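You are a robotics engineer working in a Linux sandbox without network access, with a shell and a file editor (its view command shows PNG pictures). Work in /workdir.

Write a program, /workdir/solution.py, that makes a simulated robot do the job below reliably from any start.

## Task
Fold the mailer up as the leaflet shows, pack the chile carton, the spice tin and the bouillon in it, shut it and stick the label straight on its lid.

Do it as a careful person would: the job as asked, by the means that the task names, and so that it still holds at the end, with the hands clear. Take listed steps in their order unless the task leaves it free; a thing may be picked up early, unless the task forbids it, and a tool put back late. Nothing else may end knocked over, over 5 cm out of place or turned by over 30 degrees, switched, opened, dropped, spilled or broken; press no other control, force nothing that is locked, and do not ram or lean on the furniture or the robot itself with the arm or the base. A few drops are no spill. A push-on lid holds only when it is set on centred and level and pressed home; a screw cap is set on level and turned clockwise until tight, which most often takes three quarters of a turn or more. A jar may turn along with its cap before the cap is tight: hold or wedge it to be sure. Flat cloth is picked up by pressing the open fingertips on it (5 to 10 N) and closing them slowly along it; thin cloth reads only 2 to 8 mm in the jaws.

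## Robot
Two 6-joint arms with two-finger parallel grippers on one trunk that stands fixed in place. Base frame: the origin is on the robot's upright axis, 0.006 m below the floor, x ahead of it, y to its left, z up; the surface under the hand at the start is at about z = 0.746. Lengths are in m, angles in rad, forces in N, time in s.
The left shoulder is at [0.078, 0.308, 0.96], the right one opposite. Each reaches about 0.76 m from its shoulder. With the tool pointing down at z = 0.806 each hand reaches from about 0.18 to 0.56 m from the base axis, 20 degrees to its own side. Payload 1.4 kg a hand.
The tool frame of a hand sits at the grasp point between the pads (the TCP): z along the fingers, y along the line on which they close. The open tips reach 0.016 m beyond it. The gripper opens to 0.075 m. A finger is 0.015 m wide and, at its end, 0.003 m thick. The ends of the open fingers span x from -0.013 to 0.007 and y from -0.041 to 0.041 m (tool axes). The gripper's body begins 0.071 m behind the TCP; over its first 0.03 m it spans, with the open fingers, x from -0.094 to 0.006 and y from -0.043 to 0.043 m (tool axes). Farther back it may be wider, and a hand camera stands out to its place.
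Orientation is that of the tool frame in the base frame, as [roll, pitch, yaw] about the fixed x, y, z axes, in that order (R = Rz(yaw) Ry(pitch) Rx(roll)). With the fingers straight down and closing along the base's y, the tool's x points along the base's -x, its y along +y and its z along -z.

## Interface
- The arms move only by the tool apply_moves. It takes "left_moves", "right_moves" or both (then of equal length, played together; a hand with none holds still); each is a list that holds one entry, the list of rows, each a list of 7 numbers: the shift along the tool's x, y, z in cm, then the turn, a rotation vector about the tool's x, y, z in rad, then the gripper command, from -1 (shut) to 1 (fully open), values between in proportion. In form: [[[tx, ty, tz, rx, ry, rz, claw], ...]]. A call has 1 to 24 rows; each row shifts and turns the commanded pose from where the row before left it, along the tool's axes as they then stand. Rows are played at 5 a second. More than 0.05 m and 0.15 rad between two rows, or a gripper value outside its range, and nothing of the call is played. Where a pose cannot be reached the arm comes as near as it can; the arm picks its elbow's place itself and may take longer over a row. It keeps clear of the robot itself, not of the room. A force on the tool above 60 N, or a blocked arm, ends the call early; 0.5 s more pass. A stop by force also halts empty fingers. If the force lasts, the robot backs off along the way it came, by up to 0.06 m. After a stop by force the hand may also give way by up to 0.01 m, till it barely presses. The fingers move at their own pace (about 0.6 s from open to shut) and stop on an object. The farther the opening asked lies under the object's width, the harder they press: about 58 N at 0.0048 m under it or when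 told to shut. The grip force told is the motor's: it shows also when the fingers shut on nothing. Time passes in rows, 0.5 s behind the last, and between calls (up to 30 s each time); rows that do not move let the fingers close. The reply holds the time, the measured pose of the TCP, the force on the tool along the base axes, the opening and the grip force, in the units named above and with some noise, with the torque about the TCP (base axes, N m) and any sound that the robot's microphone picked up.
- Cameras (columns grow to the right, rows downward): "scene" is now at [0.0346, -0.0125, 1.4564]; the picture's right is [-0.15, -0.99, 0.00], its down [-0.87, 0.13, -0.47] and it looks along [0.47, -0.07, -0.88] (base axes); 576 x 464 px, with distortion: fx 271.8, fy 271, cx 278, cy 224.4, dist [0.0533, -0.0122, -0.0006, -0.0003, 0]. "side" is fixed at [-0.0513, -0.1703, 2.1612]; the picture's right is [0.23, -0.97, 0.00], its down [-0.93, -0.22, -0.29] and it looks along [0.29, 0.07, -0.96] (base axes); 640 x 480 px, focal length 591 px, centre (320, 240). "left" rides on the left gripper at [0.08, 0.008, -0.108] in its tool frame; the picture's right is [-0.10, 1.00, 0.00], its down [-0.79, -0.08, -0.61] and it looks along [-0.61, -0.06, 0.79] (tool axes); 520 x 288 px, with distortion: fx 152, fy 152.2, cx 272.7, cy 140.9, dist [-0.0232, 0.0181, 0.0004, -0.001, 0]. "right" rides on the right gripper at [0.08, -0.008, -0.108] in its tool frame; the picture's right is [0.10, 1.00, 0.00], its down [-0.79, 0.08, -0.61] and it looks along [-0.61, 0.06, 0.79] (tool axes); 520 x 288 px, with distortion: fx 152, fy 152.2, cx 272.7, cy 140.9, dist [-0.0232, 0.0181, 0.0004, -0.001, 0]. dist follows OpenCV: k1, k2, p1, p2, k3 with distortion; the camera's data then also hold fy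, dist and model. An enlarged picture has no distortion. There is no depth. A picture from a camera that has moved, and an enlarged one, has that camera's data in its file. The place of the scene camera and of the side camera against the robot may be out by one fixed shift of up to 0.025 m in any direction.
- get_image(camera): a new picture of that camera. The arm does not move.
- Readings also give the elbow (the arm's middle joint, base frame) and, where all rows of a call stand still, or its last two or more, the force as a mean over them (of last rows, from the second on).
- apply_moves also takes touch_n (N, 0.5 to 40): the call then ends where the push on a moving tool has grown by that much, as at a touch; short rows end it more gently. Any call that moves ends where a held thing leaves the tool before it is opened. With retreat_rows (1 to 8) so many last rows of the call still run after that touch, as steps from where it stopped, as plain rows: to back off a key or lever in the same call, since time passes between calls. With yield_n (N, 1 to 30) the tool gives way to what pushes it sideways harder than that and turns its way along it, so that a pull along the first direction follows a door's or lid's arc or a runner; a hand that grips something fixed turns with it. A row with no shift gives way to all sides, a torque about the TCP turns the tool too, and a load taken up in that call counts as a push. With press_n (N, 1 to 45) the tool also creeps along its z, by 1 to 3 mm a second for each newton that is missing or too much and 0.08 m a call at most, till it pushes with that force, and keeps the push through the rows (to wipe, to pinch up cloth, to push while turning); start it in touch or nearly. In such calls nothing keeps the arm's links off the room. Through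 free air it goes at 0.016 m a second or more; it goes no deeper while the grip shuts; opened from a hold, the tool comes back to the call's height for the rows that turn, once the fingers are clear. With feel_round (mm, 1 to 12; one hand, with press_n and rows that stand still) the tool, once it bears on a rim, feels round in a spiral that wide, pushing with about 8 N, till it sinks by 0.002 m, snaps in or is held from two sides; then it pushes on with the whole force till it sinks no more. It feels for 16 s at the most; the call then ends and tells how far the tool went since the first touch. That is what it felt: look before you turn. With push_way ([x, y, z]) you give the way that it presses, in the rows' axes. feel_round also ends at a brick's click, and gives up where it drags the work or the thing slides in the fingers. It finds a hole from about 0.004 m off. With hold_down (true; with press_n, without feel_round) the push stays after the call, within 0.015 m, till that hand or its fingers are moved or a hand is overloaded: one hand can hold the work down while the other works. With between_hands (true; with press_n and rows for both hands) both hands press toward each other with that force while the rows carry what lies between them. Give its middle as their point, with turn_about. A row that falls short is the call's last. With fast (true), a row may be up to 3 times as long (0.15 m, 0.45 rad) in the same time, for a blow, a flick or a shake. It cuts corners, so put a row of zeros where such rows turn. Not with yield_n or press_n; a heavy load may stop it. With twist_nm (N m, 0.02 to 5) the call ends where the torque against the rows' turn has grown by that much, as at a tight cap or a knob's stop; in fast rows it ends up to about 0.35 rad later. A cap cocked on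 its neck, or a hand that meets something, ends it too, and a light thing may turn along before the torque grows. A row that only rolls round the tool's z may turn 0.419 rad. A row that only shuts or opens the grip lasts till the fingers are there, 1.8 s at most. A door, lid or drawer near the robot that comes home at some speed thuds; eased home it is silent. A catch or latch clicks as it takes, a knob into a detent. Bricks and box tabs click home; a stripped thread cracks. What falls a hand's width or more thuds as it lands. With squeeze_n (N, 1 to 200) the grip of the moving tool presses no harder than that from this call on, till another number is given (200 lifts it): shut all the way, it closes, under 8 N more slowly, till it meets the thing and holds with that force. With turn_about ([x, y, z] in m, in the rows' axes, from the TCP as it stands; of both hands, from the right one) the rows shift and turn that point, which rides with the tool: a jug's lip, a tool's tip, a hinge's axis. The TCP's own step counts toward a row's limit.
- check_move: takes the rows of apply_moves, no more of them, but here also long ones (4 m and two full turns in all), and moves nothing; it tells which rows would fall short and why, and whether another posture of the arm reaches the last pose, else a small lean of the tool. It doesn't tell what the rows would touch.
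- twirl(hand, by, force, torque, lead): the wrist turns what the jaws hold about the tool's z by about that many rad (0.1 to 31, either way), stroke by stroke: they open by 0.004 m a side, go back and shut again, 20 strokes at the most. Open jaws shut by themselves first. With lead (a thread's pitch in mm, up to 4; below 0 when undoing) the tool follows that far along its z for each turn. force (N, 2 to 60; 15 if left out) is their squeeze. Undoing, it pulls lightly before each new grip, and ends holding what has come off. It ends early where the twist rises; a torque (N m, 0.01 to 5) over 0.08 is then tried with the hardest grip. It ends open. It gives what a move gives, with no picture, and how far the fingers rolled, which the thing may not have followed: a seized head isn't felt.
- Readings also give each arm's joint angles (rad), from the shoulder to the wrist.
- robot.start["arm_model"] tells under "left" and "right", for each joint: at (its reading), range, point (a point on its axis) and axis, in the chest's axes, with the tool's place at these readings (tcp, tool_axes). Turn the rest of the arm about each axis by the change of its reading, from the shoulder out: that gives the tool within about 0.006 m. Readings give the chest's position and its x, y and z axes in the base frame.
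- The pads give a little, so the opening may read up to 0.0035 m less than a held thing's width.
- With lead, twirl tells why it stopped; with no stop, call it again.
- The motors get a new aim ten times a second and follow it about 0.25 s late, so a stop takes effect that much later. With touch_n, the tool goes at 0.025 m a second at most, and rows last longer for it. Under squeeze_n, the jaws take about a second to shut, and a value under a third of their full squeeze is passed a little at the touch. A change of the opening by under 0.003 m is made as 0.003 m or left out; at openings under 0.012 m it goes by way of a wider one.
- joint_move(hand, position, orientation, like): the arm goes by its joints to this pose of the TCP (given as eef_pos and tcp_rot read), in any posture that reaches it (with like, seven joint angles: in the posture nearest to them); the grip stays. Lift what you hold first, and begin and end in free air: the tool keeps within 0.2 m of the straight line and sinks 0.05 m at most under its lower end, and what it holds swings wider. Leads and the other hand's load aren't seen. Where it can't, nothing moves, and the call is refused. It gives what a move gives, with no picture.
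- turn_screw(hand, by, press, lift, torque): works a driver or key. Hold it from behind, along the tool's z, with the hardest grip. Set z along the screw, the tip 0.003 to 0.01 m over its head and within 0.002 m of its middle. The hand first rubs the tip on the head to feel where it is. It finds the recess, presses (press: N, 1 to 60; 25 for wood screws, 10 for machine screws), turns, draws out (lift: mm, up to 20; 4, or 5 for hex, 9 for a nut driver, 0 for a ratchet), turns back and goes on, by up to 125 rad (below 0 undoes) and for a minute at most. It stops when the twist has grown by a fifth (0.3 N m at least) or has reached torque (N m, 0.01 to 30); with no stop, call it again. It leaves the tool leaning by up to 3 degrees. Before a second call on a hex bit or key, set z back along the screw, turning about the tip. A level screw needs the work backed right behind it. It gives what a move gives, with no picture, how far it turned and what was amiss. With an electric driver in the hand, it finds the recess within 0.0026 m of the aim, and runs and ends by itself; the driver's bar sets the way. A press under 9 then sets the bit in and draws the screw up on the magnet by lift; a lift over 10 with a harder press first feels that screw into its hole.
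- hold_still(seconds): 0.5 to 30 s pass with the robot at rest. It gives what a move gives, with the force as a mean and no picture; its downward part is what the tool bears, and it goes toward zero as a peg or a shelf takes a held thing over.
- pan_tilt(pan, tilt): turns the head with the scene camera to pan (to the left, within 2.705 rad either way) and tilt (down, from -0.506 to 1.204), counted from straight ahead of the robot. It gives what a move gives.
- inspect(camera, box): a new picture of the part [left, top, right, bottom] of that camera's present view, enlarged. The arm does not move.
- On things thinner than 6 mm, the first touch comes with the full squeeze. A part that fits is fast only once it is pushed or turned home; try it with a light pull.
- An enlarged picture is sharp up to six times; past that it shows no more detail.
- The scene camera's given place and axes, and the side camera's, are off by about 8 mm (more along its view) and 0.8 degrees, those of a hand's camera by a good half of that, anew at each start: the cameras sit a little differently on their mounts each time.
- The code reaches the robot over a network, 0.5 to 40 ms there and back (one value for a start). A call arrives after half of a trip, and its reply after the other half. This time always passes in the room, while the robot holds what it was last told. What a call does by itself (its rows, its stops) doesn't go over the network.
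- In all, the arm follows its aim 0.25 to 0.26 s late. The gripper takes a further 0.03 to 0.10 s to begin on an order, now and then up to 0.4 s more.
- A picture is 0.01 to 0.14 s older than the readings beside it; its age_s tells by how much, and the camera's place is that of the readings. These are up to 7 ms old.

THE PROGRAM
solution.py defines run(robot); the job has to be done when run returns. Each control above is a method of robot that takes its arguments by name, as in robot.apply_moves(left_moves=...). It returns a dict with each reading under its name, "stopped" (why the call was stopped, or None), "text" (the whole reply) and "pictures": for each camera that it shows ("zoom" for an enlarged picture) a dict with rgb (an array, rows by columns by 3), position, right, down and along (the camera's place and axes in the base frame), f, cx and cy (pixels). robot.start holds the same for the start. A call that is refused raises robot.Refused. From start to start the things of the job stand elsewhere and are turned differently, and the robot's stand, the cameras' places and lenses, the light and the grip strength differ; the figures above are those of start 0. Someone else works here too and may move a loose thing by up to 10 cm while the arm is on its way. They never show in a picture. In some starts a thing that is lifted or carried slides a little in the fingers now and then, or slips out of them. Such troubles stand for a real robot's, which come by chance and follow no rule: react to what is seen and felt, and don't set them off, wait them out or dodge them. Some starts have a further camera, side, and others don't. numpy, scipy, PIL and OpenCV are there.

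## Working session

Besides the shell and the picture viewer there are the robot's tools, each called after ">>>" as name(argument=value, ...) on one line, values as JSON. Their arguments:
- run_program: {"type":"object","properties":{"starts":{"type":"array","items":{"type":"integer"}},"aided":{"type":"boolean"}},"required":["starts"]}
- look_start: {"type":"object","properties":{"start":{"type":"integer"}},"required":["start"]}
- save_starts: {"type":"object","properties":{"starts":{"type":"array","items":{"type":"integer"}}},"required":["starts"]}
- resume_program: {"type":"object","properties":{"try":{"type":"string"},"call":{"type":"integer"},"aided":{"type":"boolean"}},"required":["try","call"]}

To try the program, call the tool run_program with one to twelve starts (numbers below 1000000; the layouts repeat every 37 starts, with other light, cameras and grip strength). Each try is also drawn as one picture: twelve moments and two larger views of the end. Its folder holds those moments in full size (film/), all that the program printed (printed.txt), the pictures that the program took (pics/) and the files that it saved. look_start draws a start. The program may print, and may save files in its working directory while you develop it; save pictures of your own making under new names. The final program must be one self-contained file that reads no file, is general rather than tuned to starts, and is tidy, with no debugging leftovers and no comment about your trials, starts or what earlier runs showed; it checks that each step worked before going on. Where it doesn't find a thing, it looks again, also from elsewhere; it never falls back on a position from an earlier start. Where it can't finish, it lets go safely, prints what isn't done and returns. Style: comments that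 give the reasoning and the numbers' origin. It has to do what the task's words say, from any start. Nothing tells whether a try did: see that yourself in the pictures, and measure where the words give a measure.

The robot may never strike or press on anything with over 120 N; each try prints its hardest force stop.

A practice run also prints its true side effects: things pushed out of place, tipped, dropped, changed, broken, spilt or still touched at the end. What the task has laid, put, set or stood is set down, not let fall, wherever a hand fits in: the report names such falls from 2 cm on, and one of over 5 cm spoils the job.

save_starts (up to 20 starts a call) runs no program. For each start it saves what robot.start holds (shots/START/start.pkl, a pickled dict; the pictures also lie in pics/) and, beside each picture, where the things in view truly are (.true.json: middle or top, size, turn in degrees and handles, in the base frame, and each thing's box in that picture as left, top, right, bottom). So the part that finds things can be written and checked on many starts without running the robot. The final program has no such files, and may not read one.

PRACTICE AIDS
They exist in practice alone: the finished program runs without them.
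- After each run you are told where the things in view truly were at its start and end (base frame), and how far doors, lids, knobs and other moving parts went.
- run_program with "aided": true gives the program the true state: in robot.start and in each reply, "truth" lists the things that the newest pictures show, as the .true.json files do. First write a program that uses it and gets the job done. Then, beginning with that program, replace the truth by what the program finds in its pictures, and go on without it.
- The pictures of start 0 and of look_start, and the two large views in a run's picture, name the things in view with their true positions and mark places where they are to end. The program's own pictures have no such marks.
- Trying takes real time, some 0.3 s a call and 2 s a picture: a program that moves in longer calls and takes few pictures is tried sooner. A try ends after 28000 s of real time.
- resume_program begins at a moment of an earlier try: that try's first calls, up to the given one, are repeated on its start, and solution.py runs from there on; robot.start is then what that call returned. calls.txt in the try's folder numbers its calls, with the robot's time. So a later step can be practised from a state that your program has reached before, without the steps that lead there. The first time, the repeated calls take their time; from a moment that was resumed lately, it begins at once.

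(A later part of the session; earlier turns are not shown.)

>>> run_program(starts=[0,3,5,7,8,9,11,18,20,22,23,28], aided=true)

```text
start 0: the program ran to its end; ended at 1336 s after 721 calls; force stops 0; side effects: none; picture: runs/083_start0/film.png
truly, at the start (base frame, m): mailer middle [0.345, -0.064, 0.748], turned -79.0 degrees; chile carton middle [0.682, 0.144, 0.755], turned -46.0 degrees; mailer inside top [0.349, -0.063, 0.749], turned -79.0 degrees; spice tin middle [0.432, 0.316, 0.755], turned 124.0 degrees; bouillon middle [0.214, -0.443, 0.754], turned -178.0 degrees; label middle [0.462, -0.351, 0.821], turned -117.0 degrees; mailer right outer wall middle [0.371, -0.197, 0.748], turned to 0.0 degrees (shut 90.0, open 0.0); mailer right wall top middle [0.378, -0.231, 0.748], turned to 0.0 degrees (shut 90.0, open 0.0); mailer right front ear middle [0.275, -0.21, 0.748], turned to -0.0 degrees (shut 90.0, open 0.0); mailer right inner wall middle [0.385, -0.265, 0.748], turned to 0.0 degrees (shut 90.0, open 0.0); mailer right back ear middle [0.465, -0.173, 0.748], turned to 0.0 degrees (shut 90.0, open 0.0); mailer front wall middle [0.249, -0.083, 0.748], turned to 0.0 degrees (shut 90.0, open 0.0); label feeder middle [0.491, -0.367, 0.784], turned -117.0 degrees; mailer back wall middle [0.441, -0.045, 0.748], turned to -0.0 degrees (shut 90.0, open 0.0); mailer right lid wing middle [0.56, -0.14, 0.748], turned to 0.0 degrees (shut 90.0, open 0.0); mailer lid middle [0.536, -0.027, 0.748], turned to -0.0 degrees (shut 90.0, open 0.0)
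truly, at the end (base frame, m): mailer middle [0.388, 0.053, 0.748], turned -90.0 degrees; chile carton middle [0.391, 0.109, 0.758], turned -1.0 degrees; mailer inside top [0.392, 0.053, 0.749], turned -90.0 degrees; spice tin middle [0.393, 0.053, 0.758], turned 178.0 degrees; bouillon middle [0.392, -0.001, 0.757], turned 179.0 degrees; label middle [0.394, 0.034, 0.81], turned -90.0 degrees; mailer left wall top middle [0.389, 0.153, 0.811], turned to 79.5 degrees (shut 90.0, open 0.0); label feeder middle [0.491, -0.367, 0.784], turned -117.0 degrees; mailer left front ear middle [0.352, 0.153, 0.778], turned to 89.6 degrees (shut 90.0, open 0.0); mailer left outer wall middle [0.389, 0.156, 0.779], turned to 89.7 degrees (shut 90.0, open 0.0); mailer left inner wall middle [0.389, 0.149, 0.781], turned to 99.7 degrees (shut 90.0, open 0.0); mailer left lid wing middle [0.388, 0.145, 0.785], turned to 89.1 degrees (shut 90.0, open 0.0); mailer left back ear middle [0.425, 0.153, 0.777], turned to 89.6 degrees (shut 90.0, open 0.0); mailer lid middle [0.389, 0.053, 0.808], turned to 90.9 degrees (shut 90.0, open 0.0); mailer front wall middle [0.321, 0.053, 0.779], turned to 89.2 degrees (shut 90.0, open 0.0); mailer tuck flap middle [0.324, 0.053, 0.778], turned to 88.7 degrees (shut 90.0, open 0.0)
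truly, parts that move: mailer right outer wall turns from 90 (shut) to 0 (open) degrees: 0 at the start, -0.1 to 90.4 on the way, 89.7 at the end; mailer right wall top turns from 90 (shut) to 0 (open) degrees: 0 at the start, 0 to 98.2 on the way, 79.5 at the end; mailer right front ear turns from 90 (shut) to 0 (open) degrees: -0 at the start, -26.7 to 161 on the way, 89.6 at the end; mailer right inner wall turns from 90 (shut) to 0 (open) degrees: 0 at the start, 0 to 110.5 on the way, 99.7 at the end; mailer right back ear turns from 90 (shut) to 0 (open) degrees: 0 at the start, -20.1 to 147 on the way, 89.6 at the end; mailer front wall turns from 90 (shut) to 0 (open) degrees: 0 at the start, 0 to 145.9 on the way, 89.2 at the end; mailer back wall turns from 90 (shut) to 0 (open) degrees: -0 at the start, -0 to 143.6 on the way, 91.2 at the end; mailer right lid wing turns from 90 (shut) to 0 (open) degrees: 0 at the start, 0 to 153.4 on the way, 90.7 at the end

start 3: the program ran to its end; ended at 1363 s after 714 calls; force stops 0; side effects: none; picture: runs/083_start3/film.png
truly, at the start (base frame, m): mailer middle [0.264, -0.157, 0.743], turned -106.0 degrees; chile carton middle [0.394, 0.353, 0.751], turned 133.0 degrees; mailer inside top [0.268, -0.158, 0.745], turned -106.0 degrees; spice tin middle [0.463, 0.015, 0.75], turned 75.0 degrees; bouillon middle [0.232, -0.517, 0.75], turned -138.0 degrees; label middle [0.369, -0.452, 0.817], turned -81.0 degrees; mailer right outer wall middle [0.226, -0.286, 0.743], turned to 0.0 degrees (shut 90.0, open 0.0); mailer right back ear middle [0.321, -0.308, 0.743], turned to 0.0 degrees (shut 90.0, open 0.0); mailer right wall top middle [0.217, -0.32, 0.743], turned to 0.0 degrees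 (shut 90.0, open 0.0); mailer right inner wall middle [0.207, -0.352, 0.743], turned to 0.0 degrees (shut 90.0, open 0.0); mailer right front ear middle [0.135, -0.254, 0.743], turned to -0.0 degrees (shut 90.0, open 0.0); mailer back wall middle [0.359, -0.184, 0.743], turned to -0.0 degrees (shut 90.0, open 0.0); label feeder middle [0.402, -0.447, 0.779], turned -81.0 degrees; mailer right lid wing middle [0.42, -0.323, 0.743], turned to 0.0 degrees (shut 90.0, open 0.0); mailer front wall middle [0.171, -0.129, 0.743], turned to 0.0 degrees (shut 90.0, open 0.0); mailer lid middle [0.451, -0.212, 0.743], turned to -0.0 degrees (shut 90.0, open 0.0)
truly, at the end (base frame, m): mailer middle [0.398, 0.0, 0.743], turned -85.0 degrees; chile carton middle [0.391, 0.057, 0.754], turned -174.0 degrees; mailer inside top [0.402, 0.001, 0.745], turned -85.0 degrees; spice tin middle [0.412, 0.003, 0.753], turned -176.0 degrees; bouillon middle [0.403, -0.059, 0.753], turned -175.0 degrees; label middle [0.401, -0.019, 0.806], turned -85.0 degrees; label feeder middle [0.402, -0.447, 0.779], turned -81.0 degrees; mailer left wall top middle [0.388, 0.1, 0.807], turned to 80.3 degrees (shut 90.0, open 0.0); mailer right wall top middle [0.407, -0.099, 0.807], turned to 80.6 degrees (shut 90.0, open 0.0); mailer left front ear middle [0.352, 0.097, 0.774], turned to 89.6 degrees (shut 90.0, open 0.0); mailer left outer wall middle [0.388, 0.104, 0.775], turned to 89.6 degrees (shut 90.0, open 0.0); mailer right outer wall middle [0.407, -0.103, 0.775], turned to 89.6 degrees (shut 90.0, open 0.0); mailer left inner wall middle [0.389, 0.096, 0.776], turned to 99.0 degrees (shut 90.0, open 0.0); mailer right inner wall middle [0.406, -0.096, 0.776], turned to 98.7 degrees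 (shut 90.0, open 0.0); mailer left lid wing middle [0.389, 0.092, 0.78], turned to 90.5 degrees (shut 90.0, open 0.0); mailer right lid wing middle [0.406, -0.092, 0.78], turned to 89.1 degrees (shut 90.0, open 0.0)
truly, parts that move: mailer right outer wall turns from 90 (shut) to 0 (open) degrees: 0 at the start, 0 to 90.4 on the way, 89.6 at the end; mailer right back ear turns from 90 (shut) to 0 (open) degrees: 0 at the start, -8.1 to 153.1 on the way, 89.6 at the end; mailer right wall top turns from 90 (shut) to 0 (open) degrees: 0 at the start, 0 to 99 on the way, 80.6 at the end; mailer right inner wall turns from 90 (shut) to 0 (open) degrees: 0 at the start, 0 to 110.2 on the way, 98.7 at the end; mailer right front ear turns from 90 (shut) to 0 (open) degrees: -0 at the start, -14 to 160.7 on the way, 89.6 at the end; mailer back wall turns from 90 (shut) to 0 (open) degrees: -0 at the start, -0 to 139.9 on the way, 90.9 at the end; mailer right lid wing turns from 90 (shut) to 0 (open) degrees: 0 at the start, 0 to 148.9 on the way, 89.1 at the end; mailer front wall turns from 90 (shut) to 0 (open) degrees: 0 at the start, 0 to 141.6 on the way, 89.5 at the end

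start 5: the program ran to its end; ended at 1338 s after 665 calls; force stops 0; side effects: none; picture: runs/083_start5/film.png
truly, at the start (base frame, m): mailer middle [0.236, -0.09, 0.744], turned -95.0 degrees; chile carton middle [0.23, 0.244, 0.752], turned -124.0 degrees; mailer inside top [0.24, -0.091, 0.746], turned -95.0 degrees; spice tin middle [0.444, 0.115, 0.751], turned 58.0 degrees; bouillon middle [0.212, -0.381, 0.751], turned 74.0 degrees; label middle [0.455, -0.379, 0.818], turned -76.0 degrees; mailer right back ear middle [0.32, -0.229, 0.744], turned to 0.0 degrees (shut 90.0, open 0.0); mailer left outer wall middle [0.249, 0.044, 0.744], turned to 0.0 degrees (shut 90.0, open 0.0); mailer left wall top middle [0.252, 0.079, 0.744], turned to 0.0 degrees (shut 90.0, open 0.0); mailer left back ear middle [0.345, 0.03, 0.744], turned to 0.0 degrees (shut 90.0, open 0.0); mailer right outer wall middle [0.223, -0.225, 0.744], turned to 0.0 degrees (shut 90.0, open 0.0); mailer right wall top middle [0.22, -0.26, 0.744], turned to 0.0 degrees (shut 90.0, open 0.0); mailer left inner wall middle [0.255, 0.113, 0.744], turned to 0.0 degrees (shut 90.0, open 0.0); mailer right inner wall middle [0.217, -0.294, 0.744], turned to 0.0 degrees (shut 90.0, open 0.0); mailer right lid wing middle [0.42, -0.224, 0.744], turned to 0.0 degrees (shut 90.0, open 0.0); mailer left front ear middle [0.152, 0.048, 0.744], turned to -0.0 degrees (shut 90.0, open 0.0)
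truly, at the end (base frame, m): mailer middle [0.373, 0.043, 0.744], turned -90.0 degrees; chile carton middle [0.373, 0.099, 0.755], turned 179.0 degrees; mailer inside top [0.377, 0.043, 0.746], turned -90.0 degrees; spice tin middle [0.378, 0.043, 0.754], turned -2.0 degrees; bouillon middle [0.373, -0.021, 0.754], turned 0.0 degrees; label middle [0.376, 0.016, 0.807], turned -91.0 degrees; label feeder middle [0.487, -0.371, 0.78], turned -77.0 degrees; mailer left wall top middle [0.373, 0.144, 0.808], turned to 79.9 degrees (shut 90.0, open 0.0); mailer left front ear middle [0.337, 0.144, 0.774], turned to 89.6 degrees (shut 90.0, open 0.0); mailer left outer wall middle [0.373, 0.147, 0.776], turned to 89.6 degrees (shut 90.0, open 0.0); mailer left inner wall middle [0.373, 0.14, 0.777], turned to 99.3 degrees (shut 90.0, open 0.0); mailer left lid wing middle [0.373, 0.135, 0.781], turned to 90.3 degrees (shut 90.0, open 0.0); mailer left back ear middle [0.409, 0.143, 0.774], turned to 89.6 degrees (shut 90.0, open 0.0); mailer right wall top middle [0.372, -0.057, 0.808], turned to 80.0 degrees (shut 90.0, open 0.0); mailer lid middle [0.373, 0.043, 0.805], turned to 91.3 degrees (shut 90.0, open 0.0); mailer right outer wall middle [0.372, -0.06, 0.776], turned to 89.6 degrees (shut 90.0, open 0.0)
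truly, parts that move: mailer right back ear turns from 90 (shut) to 0 (open) degrees: 0 at the start, -25 to 153.6 on the way, 89.6 at the end; mailer left outer wall turns from 90 (shut) to 0 (open) degrees: 0 at the start, 0 to 90.4 on the way, 89.6 at the end; mailer left wall top turns from 90 (shut) to 0 (open) degrees: 0 at the start, 0 to 99.3 on the way, 79.9 at the end; mailer left back ear turns from 90 (shut) to 0 (open) degrees: 0 at the start, -25 to 154.8 on the way, 89.6 at the end; mailer right outer wall turns from 90 (shut) to 0 (open) degrees: 0 at the start, -0.1 to 90.6 on the way, 89.6 at the end; mailer right wall top turns from 90 (shut) to 0 (open) degrees: 0 at the start, 0 to 98.7 on the way, 80 at the end; mailer left inner wall turns from 90 (shut) to 0 (open) degrees: 0 at the start, 0 to 112.2 on the way, 99.3 at the end; mailer right inner wall turns from 90 (shut) to 0 (open) degrees: 0 at the start, 0 to 109.6 on the way, 99.3 at the end

start 7: the program ran to its end; ended at 1356 s after 714 calls; force stops 0; side effects: none; picture: runs/083_start7/film.png
truly, at the start (base frame, m): mailer middle [0.356, -0.106, 0.733], turned -80.0 degrees; chile carton middle [0.309, 0.293, 0.74], turned 145.0 degrees; mailer inside top [0.36, -0.106, 0.734], turned -80.0 degrees; spice tin middle [0.391, 0.2, 0.74], turned -5.0 degrees; bouillon middle [0.332, -0.421, 0.739], turned -73.0 degrees; label middle [0.453, -0.48, 0.806], turned -96.0 degrees; mailer left front ear middle [0.238, 0.005, 0.733], turned to -0.0 degrees (shut 90.0, open 0.0); mailer right inner wall middle [0.39, -0.307, 0.733], turned to 0.0 degrees (shut 90.0, open 0.0); mailer left outer wall middle [0.333, 0.027, 0.733], turned to 0.0 degrees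 (shut 90.0, open 0.0); mailer right wall top middle [0.385, -0.274, 0.733], turned to 0.0 degrees (shut 90.0, open 0.0); mailer left wall top middle [0.327, 0.061, 0.733], turned to 0.0 degrees (shut 90.0, open 0.0); mailer left inner wall middle [0.321, 0.095, 0.733], turned to 0.0 degrees (shut 90.0, open 0.0); mailer right outer wall middle [0.379, -0.239, 0.733], turned to 0.0 degrees (shut 90.0, open 0.0); mailer right front ear middle [0.282, -0.251, 0.733], turned to -0.0 degrees (shut 90.0, open 0.0); mailer front wall middle [0.259, -0.123, 0.733], turned to 0.0 degrees (shut 90.0, open 0.0); label feeder middle [0.485, -0.483, 0.769], turned -96.0 degrees
truly, at the end (base frame, m): mailer middle [0.384, -0.028, 0.733], turned -92.0 degrees; chile carton middle [0.387, 0.029, 0.743], turned 176.0 degrees; mailer inside top [0.388, -0.028, 0.734], turned -92.0 degrees; spice tin middle [0.387, -0.022, 0.743], turned -4.0 degrees; bouillon middle [0.384, -0.084, 0.742], turned -3.0 degrees; label middle [0.383, -0.056, 0.795], turned -93.0 degrees; label feeder middle [0.485, -0.483, 0.769], turned -96.0 degrees; mailer right wall top middle [0.38, -0.128, 0.797], turned to 80.1 degrees (shut 90.0, open 0.0); mailer right front ear middle [0.344, -0.127, 0.763], turned to 89.6 degrees (shut 90.0, open 0.0); mailer right outer wall middle [0.38, -0.132, 0.765], turned to 89.6 degrees (shut 90.0, open 0.0); mailer right inner wall middle [0.381, -0.125, 0.766], turned to 99.1 degrees (shut 90.0, open 0.0); mailer right lid wing middle [0.381, -0.119, 0.77], turned to 91.9 degrees (shut 90.0, open 0.0); mailer right back ear middle [0.417, -0.129, 0.763], turned to 89.6 degrees (shut 90.0, open 0.0); mailer left wall top middle [0.387, 0.072, 0.796], turned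 to 81.3 degrees (shut 90.0, open 0.0); mailer left front ear middle [0.351, 0.073, 0.763], turned to 89.6 degrees (shut 90.0, open 0.0); mailer left outer wall middle [0.388, 0.075, 0.765], turned to 89.6 degrees (shut 90.0, open 0.0)
truly, parts that move: mailer left front ear turns from 90 (shut) to 0 (open) degrees: -0 at the start, -27.9 to 162.2 on the way, 89.6 at the end; mailer right inner wall turns from 90 (shut) to 0 (open) degrees: 0 at the start, 0 to 107.9 on the way, 99.1 at the end; mailer left outer wall turns from 90 (shut) to 0 (open) degrees: 0 at the start, 0 to 90.4 on the way, 89.6 at the end; mailer right wall top turns from 90 (shut) to 0 (open) degrees: 0 at the start, 0 to 99.2 on the way, 80.1 at the end; mailer left wall top turns from 90 (shut) to 0 (open) degrees: 0 at the start, 0 to 98.2 on the way, 81.3 at the end; mailer left inner wall turns from 90 (shut) to 0 (open) degrees: 0 at the start, 0 to 111.8 on the way, 98 at the end; mailer right outer wall turns from 90 (shut) to 0 (open) degrees: 0 at the start, -0.2 to 90.4 on the way, 89.6 at the end; mailer right front ear turns from 90 (shut) to 0 (open) degrees: -0 at the start, -27.9 to 164.8 on the way, 89.6 at the end

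start 8: the program ran to its end; ended at 1353 s after 706 calls; force stops 0; side effects: none; picture: runs/083_start8/film.png
truly, at the start (base frame, m): mailer middle [0.338, 0.047, 0.747], turned -93.0 degrees; chile carton middle [0.56, 0.256, 0.755], turned -10.0 degrees; mailer inside top [0.342, 0.047, 0.749], turned -93.0 degrees; spice tin middle [0.43, 0.361, 0.754], turned -42.0 degrees; bouillon middle [0.234, -0.297, 0.754], turned 14.0 degrees; label middle [0.494, -0.244, 0.821], turned -65.0 degrees; mailer right outer wall middle [0.331, -0.088, 0.747], turned to 0.0 degrees (shut 90.0, open 0.0); mailer left outer wall middle [0.345, 0.182, 0.747], turned to 0.0 degrees (shut 90.0, open 0.0); mailer left wall top middle [0.346, 0.217, 0.747], turned to 0.0 degrees (shut 90.0, open 0.0); mailer right wall top middle [0.329, -0.123, 0.747], turned to 0.0 degrees (shut 90.0, open 0.0); mailer left inner wall middle [0.348, 0.251, 0.747], turned to 0.0 degrees (shut 90.0, open 0.0); mailer right front ear middle [0.235, -0.078, 0.747], turned to -0.0 degrees (shut 90.0, open 0.0); mailer right inner wall middle [0.328, -0.157, 0.747], turned to 0.0 degrees (shut 90.0, open 0.0); mailer left front ear middle [0.248, 0.181, 0.747], turned to -0.0 degrees (shut 90.0, open 0.0); mailer left back ear middle [0.441, 0.172, 0.747], turned to 0.0 degrees (shut 90.0, open 0.0); mailer right back ear middle [0.428, -0.087, 0.747], turned to 0.0 degrees (shut 90.0, open 0.0)
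truly, at the end (base frame, m): mailer middle [0.372, 0.048, 0.747], turned -94.0 degrees; chile carton middle [0.377, 0.106, 0.758], turned -5.0 degrees; mailer inside top [0.376, 0.048, 0.749], turned -94.0 degrees; spice tin middle [0.38, 0.043, 0.757], turned -5.0 degrees; bouillon middle [0.371, -0.013, 0.757], turned -4.0 degrees; label middle [0.374, 0.02, 0.81], turned -94.0 degrees; mailer left wall top middle [0.379, 0.148, 0.811], turned to 80.4 degrees (shut 90.0, open 0.0); mailer left front ear middle [0.342, 0.15, 0.778], turned to 89.6 degrees (shut 90.0, open 0.0); mailer left outer wall middle [0.379, 0.151, 0.779], turned to 89.6 degrees (shut 90.0, open 0.0); mailer left inner wall middle [0.378, 0.144, 0.78], turned to 98.8 degrees (shut 90.0, open 0.0); mailer left lid wing middle [0.378, 0.139, 0.784], turned to 91.4 degrees (shut 90.0, open 0.0); mailer left back ear middle [0.415, 0.146, 0.777], turned to 89.6 degrees (shut 90.0, open 0.0); label feeder middle [0.524, -0.23, 0.783], turned -65.0 degrees; mailer lid middle [0.372, 0.048, 0.808], turned to 90.9 degrees (shut 90.0, open 0.0); mailer right wall top middle [0.365, -0.052, 0.811], turned to 79.5 degrees (shut 90.0, open 0.0); mailer front wall middle [0.305, 0.053, 0.778], turned to 89.3 degrees (shut 90.0, open 0.0)
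truly, parts that move: mailer right outer wall turns from 90 (shut) to 0 (open) degrees: 0 at the start, -0.2 to 90.4 on the way, 89.7 at the end; mailer left outer wall turns from 90 (shut) to 0 (open) degrees: 0 at the start, 0 to 90.4 on the way, 89.6 at the end; mailer left wall top turns from 90 (shut) to 0 (open) degrees: 0 at the start, 0 to 98.2 on the way, 80.4 at the end; mailer right wall top turns from 90 (shut) to 0 (open) degrees: 0 at the start, 0 to 98.6 on the way, 79.5 at the end; mailer left inner wall turns from 90 (shut) to 0 (open) degrees: 0 at the start, 0 to 109.3 on the way, 98.8 at the end; mailer right front ear turns from 90 (shut) to 0 (open) degrees: -0 at the start, -23.6 to 160.2 on the way, 89.6 at the end; mailer right inner wall turns from 90 (shut) to 0 (open) degrees: 0 at the start, 0 to 109.9 on the way, 99.7 at the end; mailer left front ear turns from 90 (shut) to 0 (open) degrees: -0 at the start, -23.6 to 158 on the way, 89.6 at the end

start 9: the program ran to its end; ended at 878 s after 517 calls; force stops 0; side effects: none; picture: runs/083_start9/film.png
truly, at the start (base frame, m): mailer middle [0.329, 0.009, 0.742], turned -109.0 degrees; chile carton middle [0.361, 0.333, 0.749], turned -97.0 degrees; mailer inside top [0.332, 0.008, 0.743], turned -109.0 degrees; spice tin middle [0.556, 0.405, 0.749], turned 26.0 degrees; bouillon middle [0.366, -0.309, 0.748], turned 11.0 degrees; label middle [0.469, -0.352, 0.816], turned -92.0 degrees; mailer left wall top middle [0.383, 0.17, 0.742], turned to 0.0 degrees (shut 90.0, open 0.0); mailer left inner wall middle [0.394, 0.203, 0.742], turned to 0.0 degrees (shut 90.0, open 0.0); mailer left outer wall middle [0.372, 0.137, 0.742], turned to 0.0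 degrees (shut 90.0, open 0.0); mailer left front ear middle [0.278, 0.163, 0.742], turned to -0.0 degrees (shut 90.0, open 0.0); mailer right outer wall middle [0.286, -0.119, 0.742], turned to 0.0 degrees (shut 90.0, open 0.0); mailer right front ear middle [0.196, -0.083, 0.742], turned to -0.0 degrees (shut 90.0, open 0.0); mailer right wall top middle [0.275, -0.152, 0.742], turned to 0.0 degrees (shut 90.0, open 0.0); mailer left back ear middle [0.462, 0.102, 0.742], turned to 0.0 degrees (shut 90.0, open 0.0); mailer right inner wall middle [0.264, -0.184, 0.742], turned to 0.0 degrees (shut 90.0, open 0.0); mailer front wall middle [0.236, 0.04, 0.742], turned to 0.0 degrees (shut 90.0, open 0.0)
truly, at the end (base frame, m): mailer middle [0.407, 0.15, 0.742], turned -92.0 degrees; chile carton middle [0.403, 0.203, 0.752], turned 180.0 degrees; mailer inside top [0.411, 0.15, 0.743], turned -92.0 degrees; spice tin middle [0.412, 0.138, 0.752], turned -3.0 degrees; bouillon middle [0.403, 0.08, 0.751], turned -2.0 degrees; label middle [0.469, -0.352, 0.816], turned -92.0 degrees; mailer left lid wing middle [0.476, 0.263, 0.872], turned to 4.4 degrees (shut 90.0, open 0.0); mailer left wall top middle [0.411, 0.25, 0.806], turned to 79.6 degrees (shut 90.0, open 0.0); mailer left front ear middle [0.374, 0.251, 0.773], turned to 89.6 degrees (shut 90.0, open 0.0); mailer left outer wall middle [0.411, 0.253, 0.774], turned to 89.6 degrees (shut 90.0, open 0.0); mailer left inner wall middle [0.411, 0.246, 0.775], turned to 99.6 degrees (shut 90.0, open 0.0); mailer left back ear middle [0.447, 0.249, 0.772], turned to 89.6 degrees (shut 90.0, open 0.0); label feeder middle [0.502, -0.353, 0.778], turned -92.0 degrees; mailer tuck flap middle [0.474, 0.147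, 0.963], turned to 0.5 degrees (shut 90.0, open 0.0); mailer lid middle [0.474, 0.147, 0.87], turned to 0.1 degrees (shut 90.0, open 0.0); mailer front wall middle [0.34, 0.152, 0.773], turned to 89.4 degrees (shut 90.0, open 0.0)
truly, parts that move: mailer left wall top turns from 90 (shut) to 0 (open) degrees: 0 at the start, 0 to 98.3 on the way, 79.6 at the end; mailer left inner wall turns from 90 (shut) to 0 (open) degrees: 0 at the start, 0 to 109.7 on the way, 99.6 at the end; mailer left outer wall turns from 90 (shut) to 0 (open) degrees: 0 at the start, -0.2 to 90.4 on the way, 89.6 at the end; mailer left front ear turns from 90 (shut) to 0 (open) degrees: -0 at the start, -20.6 to 162.4 on the way, 89.6 at the end; mailer right outer wall turns from 90 (shut) to 0 (open) degrees: 0 at the start, -0.1 to 90.5 on the way, 89.6 at the end; mailer right front ear turns from 90 (shut) to 0 (open) degrees: -0 at the start, -20.6 to 161.1 on the way, 89.6 at the end; mailer right wall top turns from 90 (shut) to 0 (open) degrees: 0 at the start, 0 to 98.8 on the way, 80.3 at the end; mailer left back ear turns from 90 (shut) to 0 (open) degrees: 0 at the start, -17 to 155.8 on the way, 89.6 at the end

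start 11: the program ran to its end; ended at 1256 s after 628 calls; force stops 0; side effects: none; picture: runs/083_start11/film.png
truly, at the start (base frame, m): mailer middle [0.34, -0.048, 0.747], turned -64.0 degrees; chile carton middle [0.499, 0.279, 0.754], turned -67.0 degrees; mailer inside top [0.344, -0.046, 0.748], turned -64.0 degrees; spice tin middle [0.27, 0.281, 0.754], turned -158.0 degrees; bouillon middle [0.55, -0.428, 0.753], turned -12.0 degrees; label middle [0.738, -0.384, 0.82], turned -74.0 degrees; mailer left wall top middle [0.265, 0.104, 0.747], turned to 0.0 degrees (shut 90.0, open 0.0); mailer left outer wall middle [0.28, 0.073, 0.747], turned to 0.0 degrees (shut 90.0, open 0.0); mailer left inner wall middle [0.25, 0.135, 0.747], turned to 0.0 degrees (shut 90.0, open 0.0); mailer right front ear middle [0.311, -0.207, 0.747], turned to -0.0 degrees (shut 90.0, open 0.0); mailer left front ear middle [0.196, 0.025, 0.747], turned to -0.0 degrees (shut 90.0, open 0.0); mailer left back ear middle [0.369, 0.111, 0.747], turned to 0.0 degrees (shut 90.0, open 0.0); mailer front wall middle [0.253, -0.091, 0.747], turned to 0.0 degrees (shut 90.0, open 0.0); mailer right outer wall middle [0.4, -0.169, 0.747], turned to 0.0 degrees (shut 90.0, open 0.0); mailer right wall top middle [0.415, -0.2, 0.747], turned to 0.0 degrees (shut 90.0, open 0.0); mailer right inner wall middle [0.431, -0.231, 0.747], turned to 0.0 degrees (shut 90.0, open 0.0)
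truly, at the end (base frame, m): mailer middle [0.394, 0.003, 0.747], turned -90.0 degrees; chile carton middle [0.399, 0.063, 0.757], turned 0.0 degrees; mailer inside top [0.398, 0.003, 0.748], turned -90.0 degrees; spice tin middle [0.405, 0.007, 0.757], turned 178.0 degrees; bouillon middle [0.407, -0.056, 0.756], turned 1.0 degrees; label middle [0.397, -0.023, 0.809], turned -91.0 degrees; mailer right wall top middle [0.394, -0.098, 0.811], turned to 79.9 degrees (shut 90.0, open 0.0); mailer left wall top middle [0.394, 0.103, 0.811], turned to 80.5 degrees (shut 90.0, open 0.0); mailer left front ear middle [0.358, 0.103, 0.777], turned to 89.6 degrees (shut 90.0, open 0.0); mailer right outer wall middle [0.394, -0.101, 0.779], turned to 89.6 degrees (shut 90.0, open 0.0); mailer right inner wall middle [0.394, -0.094, 0.78], turned to 99.4 degrees (shut 90.0, open 0.0); mailer left outer wall middle [0.394, 0.106, 0.779], turned to 89.6 degrees (shut 90.0, open 0.0); mailer right lid wing middle [0.394, -0.09, 0.784], turned to 89.3 degrees (shut 90.0, open 0.0); mailer left inner wall middle [0.394, 0.099, 0.78], turned to 98.8 degrees (shut 90.0, open 0.0); mailer left lid wing middle [0.394, 0.094, 0.784], turned to 90.3 degrees (shut 90.0, open 0.0); mailer right back ear middle [0.43, -0.098, 0.777], turned to 89.6 degrees (shut 90.0, open 0.0)
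truly, parts that move: mailer left wall top turns from 90 (shut) to 0 (open) degrees: 0 at the start, 0 to 98.2 on the way, 80.5 at the end; mailer left outer wall turns from 90 (shut) to 0 (open) degrees: 0 at the start, -0.1 to 90.4 on the way, 89.6 at the end; mailer left inner wall turns from 90 (shut) to 0 (open) degrees: 0 at the start, 0 to 109.6 on the way, 98.8 at the end; mailer right front ear turns from 90 (shut) to 0 (open) degrees: -0 at the start, -13.5 to 158.9 on the way, 89.6 at the end; mailer left front ear turns from 90 (shut) to 0 (open) degrees: -0 at the start, -13.5 to 166 on the way, 89.6 at the end; mailer left back ear turns from 90 (shut) to 0 (open) degrees: 0 at the start, -15 to 156.5 on the way, 89.6 at the end; mailer front wall turns from 90 (shut) to 0 (open) degrees: 0 at the start, 0 to 141.3 on the way, 89.5 at the end; mailer right outer wall turns from 90 (shut) to 0 (open) degrees: 0 at the start, -0.1 to 90.4 on the way, 89.6 at the end

start 18: the program ran to its end; ended at 1516 s after 785 calls; force stops 0; side effects: none; picture: runs/083_start18/film.png
truly, at the start (base frame, m): mailer middle [0.347, -0.021, 0.737], turned -84.0 degrees; chile carton middle [0.549, 0.388, 0.745], turned -94.0 degrees; mailer inside top [0.351, -0.021, 0.739], turned -84.0 degrees; spice tin middle [0.448, 0.274, 0.744], turned -118.0 degrees; bouillon middle [0.464, -0.363, 0.744], turned 106.0 degrees; label middle [0.553, -0.284, 0.811], turned -57.0 degrees; mailer right front ear middle [0.265, -0.161, 0.737], turned to -0.0 degrees (shut 90.0, open 0.0); mailer right outer wall middle [0.362, -0.156, 0.737], turned to 0.0 degrees (shut 90.0, open 0.0); mailer right wall top middle [0.366, -0.19, 0.737], turned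 to 0.0 degrees (shut 90.0, open 0.0); mailer right inner wall middle [0.37, -0.224, 0.737], turned to 0.0 degrees (shut 90.0, open 0.0); mailer front wall middle [0.25, -0.032, 0.737], turned to 0.0 degrees (shut 90.0, open 0.0); mailer right back ear middle [0.458, -0.14, 0.737], turned to 0.0 degrees (shut 90.0, open 0.0); mailer back wall middle [0.445, -0.011, 0.737], turned to -0.0 degrees (shut 90.0, open 0.0); mailer left front ear middle [0.237, 0.097, 0.737], turned to -0.0 degrees (shut 90.0, open 0.0); mailer left outer wall middle [0.332, 0.113, 0.737], turned to 0.0 degrees (shut 90.0, open 0.0); mailer right lid wing middle [0.555, -0.115, 0.737], turned to 0.0 degrees (shut 90.0, open 0.0)
truly, at the end (base frame, m): mailer middle [0.394, 0.088, 0.737], turned -91.0 degrees; chile carton middle [0.397, 0.142, 0.748], turned 0.0 degrees; mailer inside top [0.398, 0.088, 0.739], turned -91.0 degrees; spice tin middle [0.399, 0.081, 0.747], turned -180.0 degrees; bouillon middle [0.397, 0.03, 0.747], turned 179.0 degrees; label middle [0.397, 0.064, 0.8], turned -91.0 degrees; mailer left wall top middle [0.395, 0.189, 0.801], turned to 81.3 degrees (shut 90.0, open 0.0); mailer left front ear middle [0.358, 0.189, 0.768], turned to 89.6 degrees (shut 90.0, open 0.0); mailer left outer wall middle [0.395, 0.192, 0.769], turned to 89.6 degrees (shut 90.0, open 0.0); mailer left lid wing middle [0.394, 0.181, 0.775], turned to 89.1 degrees (shut 90.0, open 0.0); mailer left inner wall middle [0.395, 0.185, 0.771], turned to 98.0 degrees (shut 90.0, open 0.0); mailer left back ear middle [0.431, 0.188, 0.767], turned to 89.6 degrees (shut 90.0, open 0.0); mailer lid middle [0.394, 0.088, 0.798], turned to 91.0 degrees (shut 90.0, open 0.0); mailer front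 wall middle [0.327, 0.089, 0.769], turned to 89.4 degrees (shut 90.0, open 0.0); mailer tuck flap middle [0.33, 0.089, 0.768], turned to 88.6 degrees (shut 90.0, open 0.0); label feeder middle [0.581, -0.266, 0.773], turned -57.0 degrees
truly, parts that move: mailer right front ear turns from 90 (shut) to 0 (open) degrees: -0 at the start, -25.8 to 157.9 on the way, 89.6 at the end; mailer right outer wall turns from 90 (shut) to 0 (open) degrees: 0 at the start, -0.1 to 90.4 on the way, 89.6 at the end; mailer right wall top turns from 90 (shut) to 0 (open) degrees: 0 at the start, 0 to 98.1 on the way, 80 at the end; mailer right inner wall turns from 90 (shut) to 0 (open) degrees: 0 at the start, 0 to 113.9 on the way, 99.3 at the end; mailer front wall turns from 90 (shut) to 0 (open) degrees: 0 at the start, 0 to 145.7 on the way, 89.4 at the end; mailer right back ear turns from 90 (shut) to 0 (open) degrees: 0 at the start, -24.1 to 148.6 on the way, 89.6 at the end; mailer back wall turns from 90 (shut) to 0 (open) degrees: -0 at the start, -0 to 144.1 on the way, 91 at the end; mailer left front ear turns from 90 (shut) to 0 (open) degrees: -0 at the start, -25.8 to 166.4 on the way, 89.6 at the end

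start 20: the program ran to its end; ended at 335 s after 249 calls; force stops 0; side effects: none; picture: runs/083_start20/film.png
truly, at the start (base frame, m): mailer middle [0.354, 0.152, 0.74], turned -115.0 degrees; chile carton middle [0.584, 0.41, 0.748], turned 165.0 degrees; mailer inside top [0.357, 0.151, 0.742], turned -115.0 degrees; spice tin middle [0.33, 0.445, 0.747], turned 135.0 degrees; bouillon middle [0.504, -0.155, 0.747], turned 3.0 degrees; label middle [0.516, -0.3, 0.814], turned -114.0 degrees; mailer left front ear middle [0.32, 0.311, 0.74], turned to -0.0 degrees (shut 90.0, open 0.0); mailer front wall middle [0.265, 0.193, 0.74], turned to 0.0 degrees (shut 90.0, open 0.0); mailer left outer wall middle [0.41, 0.275, 0.74], turned to 0.0 degrees (shut 90.0, open 0.0); mailer left wall top middle [0.425, 0.307, 0.74], turned to 0.0 degrees (shut 90.0, open 0.0); mailer left inner wall middle [0.439, 0.338, 0.74], turned to 0.0 degrees (shut 90.0, open 0.0); mailer right front ear middle [0.211, 0.075, 0.74], turned to -0.0 degrees (shut 90.0, open 0.0); label feeder middle [0.546, -0.314, 0.776], turned -114.0 degrees; mailer left back ear middle [0.496, 0.23, 0.74], turned to 0.0 degrees (shut 90.0, open 0.0); mailer back wall middle [0.443, 0.111, 0.74], turned to -0.0 degrees (shut 90.0, open 0.0); mailer right outer wall middle [0.297, 0.03, 0.74], turned to 0.0 degrees (shut 90.0, open 0.0)
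truly, at the end (base frame, m): mailer middle [0.354, 0.152, 0.74], turned -115.0 degrees; chile carton middle [0.584, 0.41, 0.748], turned 165.0 degrees; mailer inside top [0.357, 0.151, 0.742], turned -115.0 degrees; spice tin middle [0.33, 0.445, 0.747], turned 135.0 degrees; bouillon middle [0.504, -0.155, 0.747], turned 3.0 degrees; label middle [0.516, -0.3, 0.814], turned -114.0 degrees; mailer left front ear middle [0.32, 0.311, 0.74], turned to -0.0 degrees (shut 90.0, open 0.0); mailer left wall top middle [0.425, 0.307, 0.74], turned to 0.0 degrees (shut 90.0, open 0.0); mailer left outer wall middle [0.41, 0.275, 0.74], turned to 0.0 degrees (shut 90.0, open 0.0); mailer left inner wall middle [0.439, 0.338, 0.74], turned to 0.0 degrees (shut 90.0, open 0.0); mailer front wall middle [0.265, 0.193, 0.74], turned to 0.0 degrees (shut 90.0, open 0.0); label feeder middle [0.546, -0.314, 0.776], turned -114.0 degrees; mailer left back ear middle [0.496, 0.23, 0.74], turned to 0.0 degrees (shut 90.0, open 0.0); mailer back wall middle [0.443, 0.111, 0.74], turned to -0.0 degrees (shut 90.0, open 0.0); mailer right front ear middle [0.211, 0.075, 0.74], turned to -0.0 degrees (shut 90.0, open 0.0); mailer right outer wall middle [0.297, 0.03, 0.74], turned to 0.0 degrees (shut 90.0, open 0.0)
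truly, parts that move: mailer left front ear turns from 90 (shut) to 0 (open) degrees: -0 at the start, -0 to -0 on the way, -0 at the end; mailer front wall turns from 90 (shut) to 0 (open) degrees: 0 at the start, 0 to 0 on the way, 0 at the end; mailer left outer wall turns from 90 (shut) to 0 (open) degrees: 0 at the start, 0 to 0 on the way, 0 at the end; mailer left wall top turns from 90 (shut) to 0 (open) degrees: 0 at the start, 0 to 0 on the way, 0 at the end; mailer left inner wall turns from 90 (shut) to 0 (open) degrees: 0 at the start, 0 to 0 on the way, 0 at the end; mailer right front ear turns from 90 (shut) to 0 (open) degrees: -0 at the start, -0 to -0 on the way, -0 at the end; mailer left back ear turns from 90 (shut) to 0 (open) degrees: 0 at the start, 0 to 0 on the way, 0 at the end; mailer back wall turns from 90 (shut) to 0 (open) degrees: -0 at the start, -0 to -0 on the way, -0 at the end

start 22: the program ran to its end; ended at 1567 s after 793 calls; force stops 0; side effects: none; picture: runs/083_start22/film.png
truly, at the start (base frame, m): mailer middle [0.413, 0.104, 0.733], turned -90.0 degrees; chile carton middle [0.481, 0.43, 0.74], turned -169.0 degrees; mailer inside top [0.417, 0.104, 0.734], turned -90.0 degrees; spice tin middle [0.258, 0.355, 0.74], turned -70.0 degrees; bouillon middle [0.316, -0.109, 0.739], turned 106.0 degrees; label middle [0.464, -0.331, 0.807], turned -73.0 degrees; mailer right front ear middle [0.317, -0.026, 0.733], turned to -0.0 degrees (shut 90.0, open 0.0); mailer front wall middle [0.315, 0.103, 0.733], turned to 0.0 degrees (shut 90.0, open 0.0); mailer right outer wall middle [0.413, -0.031, 0.733], turned to 0.0 degrees (shut 90.0, open 0.0); mailer right wall top middle [0.414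, -0.066, 0.733], turned to 0.0 degrees (shut 90.0, open 0.0); mailer right inner wall middle [0.414, -0.101, 0.733], turned to 0.0 degrees (shut 90.0, open 0.0); mailer left front ear middle [0.316, 0.233, 0.733], turned to -0.0 degrees (shut 90.0, open 0.0); mailer left outer wall middle [0.413, 0.239, 0.733], turned to 0.0 degrees (shut 90.0, open 0.0); mailer left wall top middle [0.413, 0.273, 0.733], turned to 0.0 degrees (shut 90.0, open 0.0); mailer left inner wall middle [0.413, 0.308, 0.733], turned to 0.0 degrees (shut 90.0, open 0.0); mailer right back ear middle [0.51, -0.026, 0.733], turned to 0.0 degrees (shut 90.0, open 0.0)
truly, at the end (base frame, m): mailer middle [0.385, -0.014, 0.733], turned -89.0 degrees; chile carton middle [0.393, 0.043, 0.743], turned 179.0 degrees; mailer inside top [0.389, -0.014, 0.734], turned -89.0 degrees; spice tin middle [0.395, -0.015, 0.743], turned -1.0 degrees; bouillon middle [0.397, -0.075, 0.742], turned -179.0 degrees; label middle [0.392, -0.041, 0.796], turned -88.0 degrees; label feeder middle [0.496, -0.322, 0.769], turned -73.0 degrees; mailer right wall top middle [0.387, -0.114, 0.797], turned to 79.5 degrees (shut 90.0, open 0.0); mailer right outer wall middle [0.387, -0.118, 0.765], turned to 89.7 degrees (shut 90.0, open 0.0); mailer left wall top middle [0.383, 0.086, 0.796], turned to 83.2 degrees (shut 90.0, open 0.0); mailer right inner wall middle [0.386, -0.111, 0.766], turned to 99.7 degrees (shut 90.0, open 0.0); mailer right lid wing middle [0.386, -0.106, 0.77], turned to 90.8 degrees (shut 90.0, open 0.0); mailer left front ear middle [0.346, 0.085, 0.764], turned to 89.6 degrees (shut 90.0, open 0.0); mailer right back ear middle [0.423, -0.114, 0.763], turned to 89.6 degrees (shut 90.0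, open 0.0); mailer left outer wall middle [0.383, 0.089, 0.765], turned to 89.6 degrees (shut 90.0, open 0.0); mailer left inner wall middle [0.383, 0.082, 0.766], turned to 96.1 degrees (shut 90.0, open 0.0)
truly, parts that move: mailer right front ear turns from 90 (shut) to 0 (open) degrees: -0 at the start, -26.8 to 160 on the way, 89.6 at the end; mailer front wall turns from 90 (shut) to 0 (open) degrees: 0 at the start, 0 to 146 on the way, 89.5 at the end; mailer right outer wall turns from 90 (shut) to 0 (open) degrees: 0 at the start, -0.1 to 90.4 on the way, 89.7 at the end; mailer right wall top turns from 90 (shut) to 0 (open) degrees: 0 at the start, 0 to 99.1 on the way, 79.5 at the end; mailer right inner wall turns from 90 (shut) to 0 (open) degrees: 0 at the start, 0 to 111.6 on the way, 99.7 at the end; mailer left front ear turns from 90 (shut) to 0 (open) degrees: -0 at the start, -26.8 to 163.6 on the way, 89.6 at the end; mailer left outer wall turns from 90 (shut) to 0 (open) degrees: 0 at the start, -0.2 to 90.4 on the way, 89.6 at the end; mailer left wall top turns from 90 (shut) to 0 (open) degrees: 0 at the start, 0 to 98.7 on the way, 83.2 at the end

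start 23: the program ran to its end; ended at 1348 s after 693 calls; force stops 0; side effects: bouillon was let fall 2 cm into its place; picture: runs/083_start23/film.png
truly, at the start (base frame, m): mailer middle [0.355, -0.019, 0.742], turned -105.0 degrees; chile carton middle [0.556, 0.24, 0.749], turned -11.0 degrees; mailer inside top [0.359, -0.02, 0.743], turned -105.0 degrees; spice tin middle [0.421, 0.327, 0.749], turned -164.0 degrees; bouillon middle [0.315, -0.383, 0.748], turned -107.0 degrees; label middle [0.44, -0.399, 0.815], turned -66.0 degrees; mailer left front ear middle [0.296, 0.132, 0.742], turned to -0.0 degrees (shut 90.0, open 0.0); mailer left outer wall middle [0.391, 0.111, 0.742], turned to 0.0 degrees (shut 90.0, open 0.0); mailer left wall top middle [0.4, 0.145, 0.742], turned to 0.0 degrees (shut 90.0, open 0.0); mailer left inner wall middle [0.409, 0.178, 0.742], turned to 0.0 degrees (shut 90.0, open 0.0); mailer right outer wall middle [0.319, -0.149, 0.742], turned to 0.0 degrees (shut 90.0, open 0.0); mailer right wall top middle [0.31, -0.183, 0.742], turned to 0.0 degrees (shut 90.0, open 0.0); mailer front wall middle [0.261, 0.007, 0.742], turned to 0.0 degrees (shut 90.0, open 0.0); mailer right inner wall middle [0.301, -0.216, 0.742], turned to 0.0 degrees (shut 90.0, open 0.0); mailer right front ear middle [0.228, -0.118, 0.742], turned to -0.0 degrees (shut 90.0, open 0.0); mailer right back ear middle [0.414, -0.17, 0.742], turned to 0.0 degrees (shut 90.0, open 0.0)
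truly, at the end (base frame, m): mailer middle [0.398, 0.014, 0.742], turned -75.0 degrees; chile carton middle [0.391, 0.072, 0.752], turned 12.0 degrees; mailer inside top [0.402, 0.015, 0.743], turned -75.0 degrees; spice tin middle [0.408, 0.011, 0.752], turned -168.0 degrees; bouillon middle [0.417, -0.038, 0.751], turned -169.0 degrees; label middle [0.403, -0.011, 0.804], turned -75.0 degrees; label feeder middle [0.47, -0.386, 0.778], turned -66.0 degrees; mailer left wall top middle [0.372, 0.111, 0.805], turned to 79.6 degrees (shut 90.0, open 0.0); mailer left outer wall middle [0.372, 0.114, 0.773], turned to 89.7 degrees (shut 90.0, open 0.0); mailer left inner wall middle [0.373, 0.107, 0.775], turned to 99.6 degrees (shut 90.0, open 0.0); mailer left back ear middle [0.407, 0.12, 0.771], turned to 89.6 degrees (shut 90.0, open 0.0); mailer left lid wing middle [0.374, 0.103, 0.779], turned to 89.1 degrees (shut 90.0, open 0.0); mailer left front ear middle [0.337, 0.101, 0.772], turned to 89.6 degrees (shut 90.0, open 0.0); mailer right front ear middle [0.388, -0.092, 0.772], turned to 89.6 degrees (shut 90.0, open 0.0); mailer right wall top middle [0.424, -0.083, 0.805], turned to 80.6 degrees (shut 90.0, open 0.0); mailer right outer wall middle [0.425, -0.086, 0.773], turned to 89.6 degrees (shut 90.0, open 0.0)
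truly, parts that move: mailer left front ear turns from 90 (shut) to 0 (open) degrees: -0 at the start, -16.7 to 163.8 on the way, 89.6 at the end; mailer left outer wall turns from 90 (shut) to 0 (open) degrees: 0 at the start, -0.2 to 90.4 on the way, 89.7 at the end; mailer left wall top turns from 90 (shut) to 0 (open) degrees: 0 at the start, 0 to 98.3 on the way, 79.6 at the end; mailer left inner wall turns from 90 (shut) to 0 (open) degrees: 0 at the start, 0 to 109.8 on the way, 99.6 at the end; mailer right outer wall turns from 90 (shut) to 0 (open) degrees: 0 at the start, -0.1 to 90.5 on the way, 89.6 at the end; mailer right wall top turns from 90 (shut) to 0 (open) degrees: 0 at the start, 0 to 98.6 on the way, 80.6 at the end; mailer front wall turns from 90 (shut) to 0 (open) degrees: 0 at the start, 0 to 142.3 on the way, 89.2 at the end; mailer right inner wall turns from 90 (shut) to 0 (open) degrees: 0 at the start, 0 to 110.2 on the way, 98.6 at the end

start 28: the program ran to its end; ended at 987 s after 521 calls; force stops 0; side effects: none; picture: runs/083_start28/film.png
truly, at the start (base frame, m): mailer middle [0.306, -0.034, 0.732], turned -51.0 degrees; chile carton middle [0.315, 0.368, 0.739], turned 85.0 degrees; mailer inside top [0.309, -0.031, 0.733], turned -51.0 degrees; spice tin middle [0.229, 0.258, 0.739], turned 162.0 degrees; bouillon middle [0.24, -0.261, 0.738], turned -97.0 degrees; label middle [0.425, -0.355, 0.806], turned -48.0 degrees; mailer left back ear middle [0.3, 0.128, 0.732], turned to 0.0 degrees (shut 90.0, open 0.0); mailer back wall middle [0.383, 0.028, 0.732], turned to -0.0 degrees (shut 90.0, open 0.0); mailer left outer wall middle [0.222, 0.071, 0.732], turned to 0.0 degrees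 (shut 90.0, open 0.0); mailer left lid wing middle [0.386, 0.179, 0.732], turned to 0.0 degrees (shut 90.0, open 0.0); mailer left wall top middle [0.2, 0.098, 0.732], turned to 0.0 degrees (shut 90.0, open 0.0); mailer left inner wall middle [0.178, 0.125, 0.732], turned to 0.0 degrees (shut 90.0, open 0.0); mailer lid middle [0.458, 0.088, 0.732], turned to 0.0 degrees (shut 90.0, open 0.0); mailer right front ear middle [0.312, -0.196, 0.732], turned to -0.0 degrees (shut 90.0, open 0.0); mailer left front ear middle [0.149, 0.007, 0.732], turned to -0.0 degrees (shut 90.0, open 0.0); mailer front wall middle [0.23, -0.095, 0.732], turned to 0.0 degrees (shut 90.0, open 0.0)
truly, at the end (base frame, m): mailer middle [0.378, 0.124, 0.732], turned -86.0 degrees; chile carton middle [0.269, 0.448, 0.739], turned 65.0 degrees; mailer inside top [0.382, 0.124, 0.734], turned -86.0 degrees; spice tin middle [0.265, 0.599, 0.739], turned -95.0 degrees; bouillon middle [0.24, -0.261, 0.738], turned -97.0 degrees; label middle [0.425, -0.355, 0.806], turned -48.0 degrees; mailer left lid wing middle [0.462, 0.245, 0.859], turned to 5.0 degrees (shut 90.0, open 0.0); mailer left inner wall middle [0.364, 0.327, 0.734], turned to 0.7 degrees (shut 90.0, open 0.0); mailer left front ear middle [0.333, 0.223, 0.763], turned to 84.9 degrees (shut 90.0, open 0.0); mailer left wall top middle [0.366, 0.293, 0.733], turned to 0.9 degrees (shut 90.0, open 0.0); label feeder middle [0.449, -0.333, 0.768], turned -48.0 degrees; mailer left outer wall middle [0.368, 0.258, 0.732], turned to 0.5 degrees (shut 90.0, open 0.0); mailer left back ear middle [0.415, 0.227, 0.768], turned to 88.7 degrees (shut 90.0, open 0.0); mailer tuck flap middle [0.491, 0.132, 0.948], turned to -0.0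 degrees (shut 90.0, open 0.0); mailer lid middle [0.471, 0.13, 0.857], turned to 0.3 degrees (shut 90.0, open 0.0); mailer front wall middle [0.311, 0.119, 0.763], turned to 88.2 degrees (shut 90.0, open 0.0)
truly, parts that move: mailer left back ear turns from 90 (shut) to 0 (open) degrees: 0 at the start, -23.5 to 155.4 on the way, 88.7 at the end; mailer back wall turns from 90 (shut) to 0 (open) degrees: -0 at the start, -0 to 145.2 on the way, 77.6 at the end; mailer left outer wall turns from 90 (shut) to 0 (open) degrees: 0 at the start, -0.2 to 3.9 on the way, 0.5 at the end; mailer left lid wing turns from 90 (shut) to 0 (open) degrees: 0 at the start, 0 to 10 on the way, 5 at the end; mailer left wall top turns from 90 (shut) to 0 (open) degrees: 0 at the start, 0 to 0.9 on the way, 0.9 at the end; mailer left inner wall turns from 90 (shut) to 0 (open) degrees: 0 at the start, 0 to 0.7 on the way, 0.7 at the end; mailer lid turns from 90 (shut) to 0 (open) degrees: 0 at the start, 0 to 5.3 on the way, 0.3 at the end; mailer right front ear turns from 90 (shut) to 0 (open) degrees: -0 at the start, -27.9 to 158.9 on the way, 74.9 at the end
```

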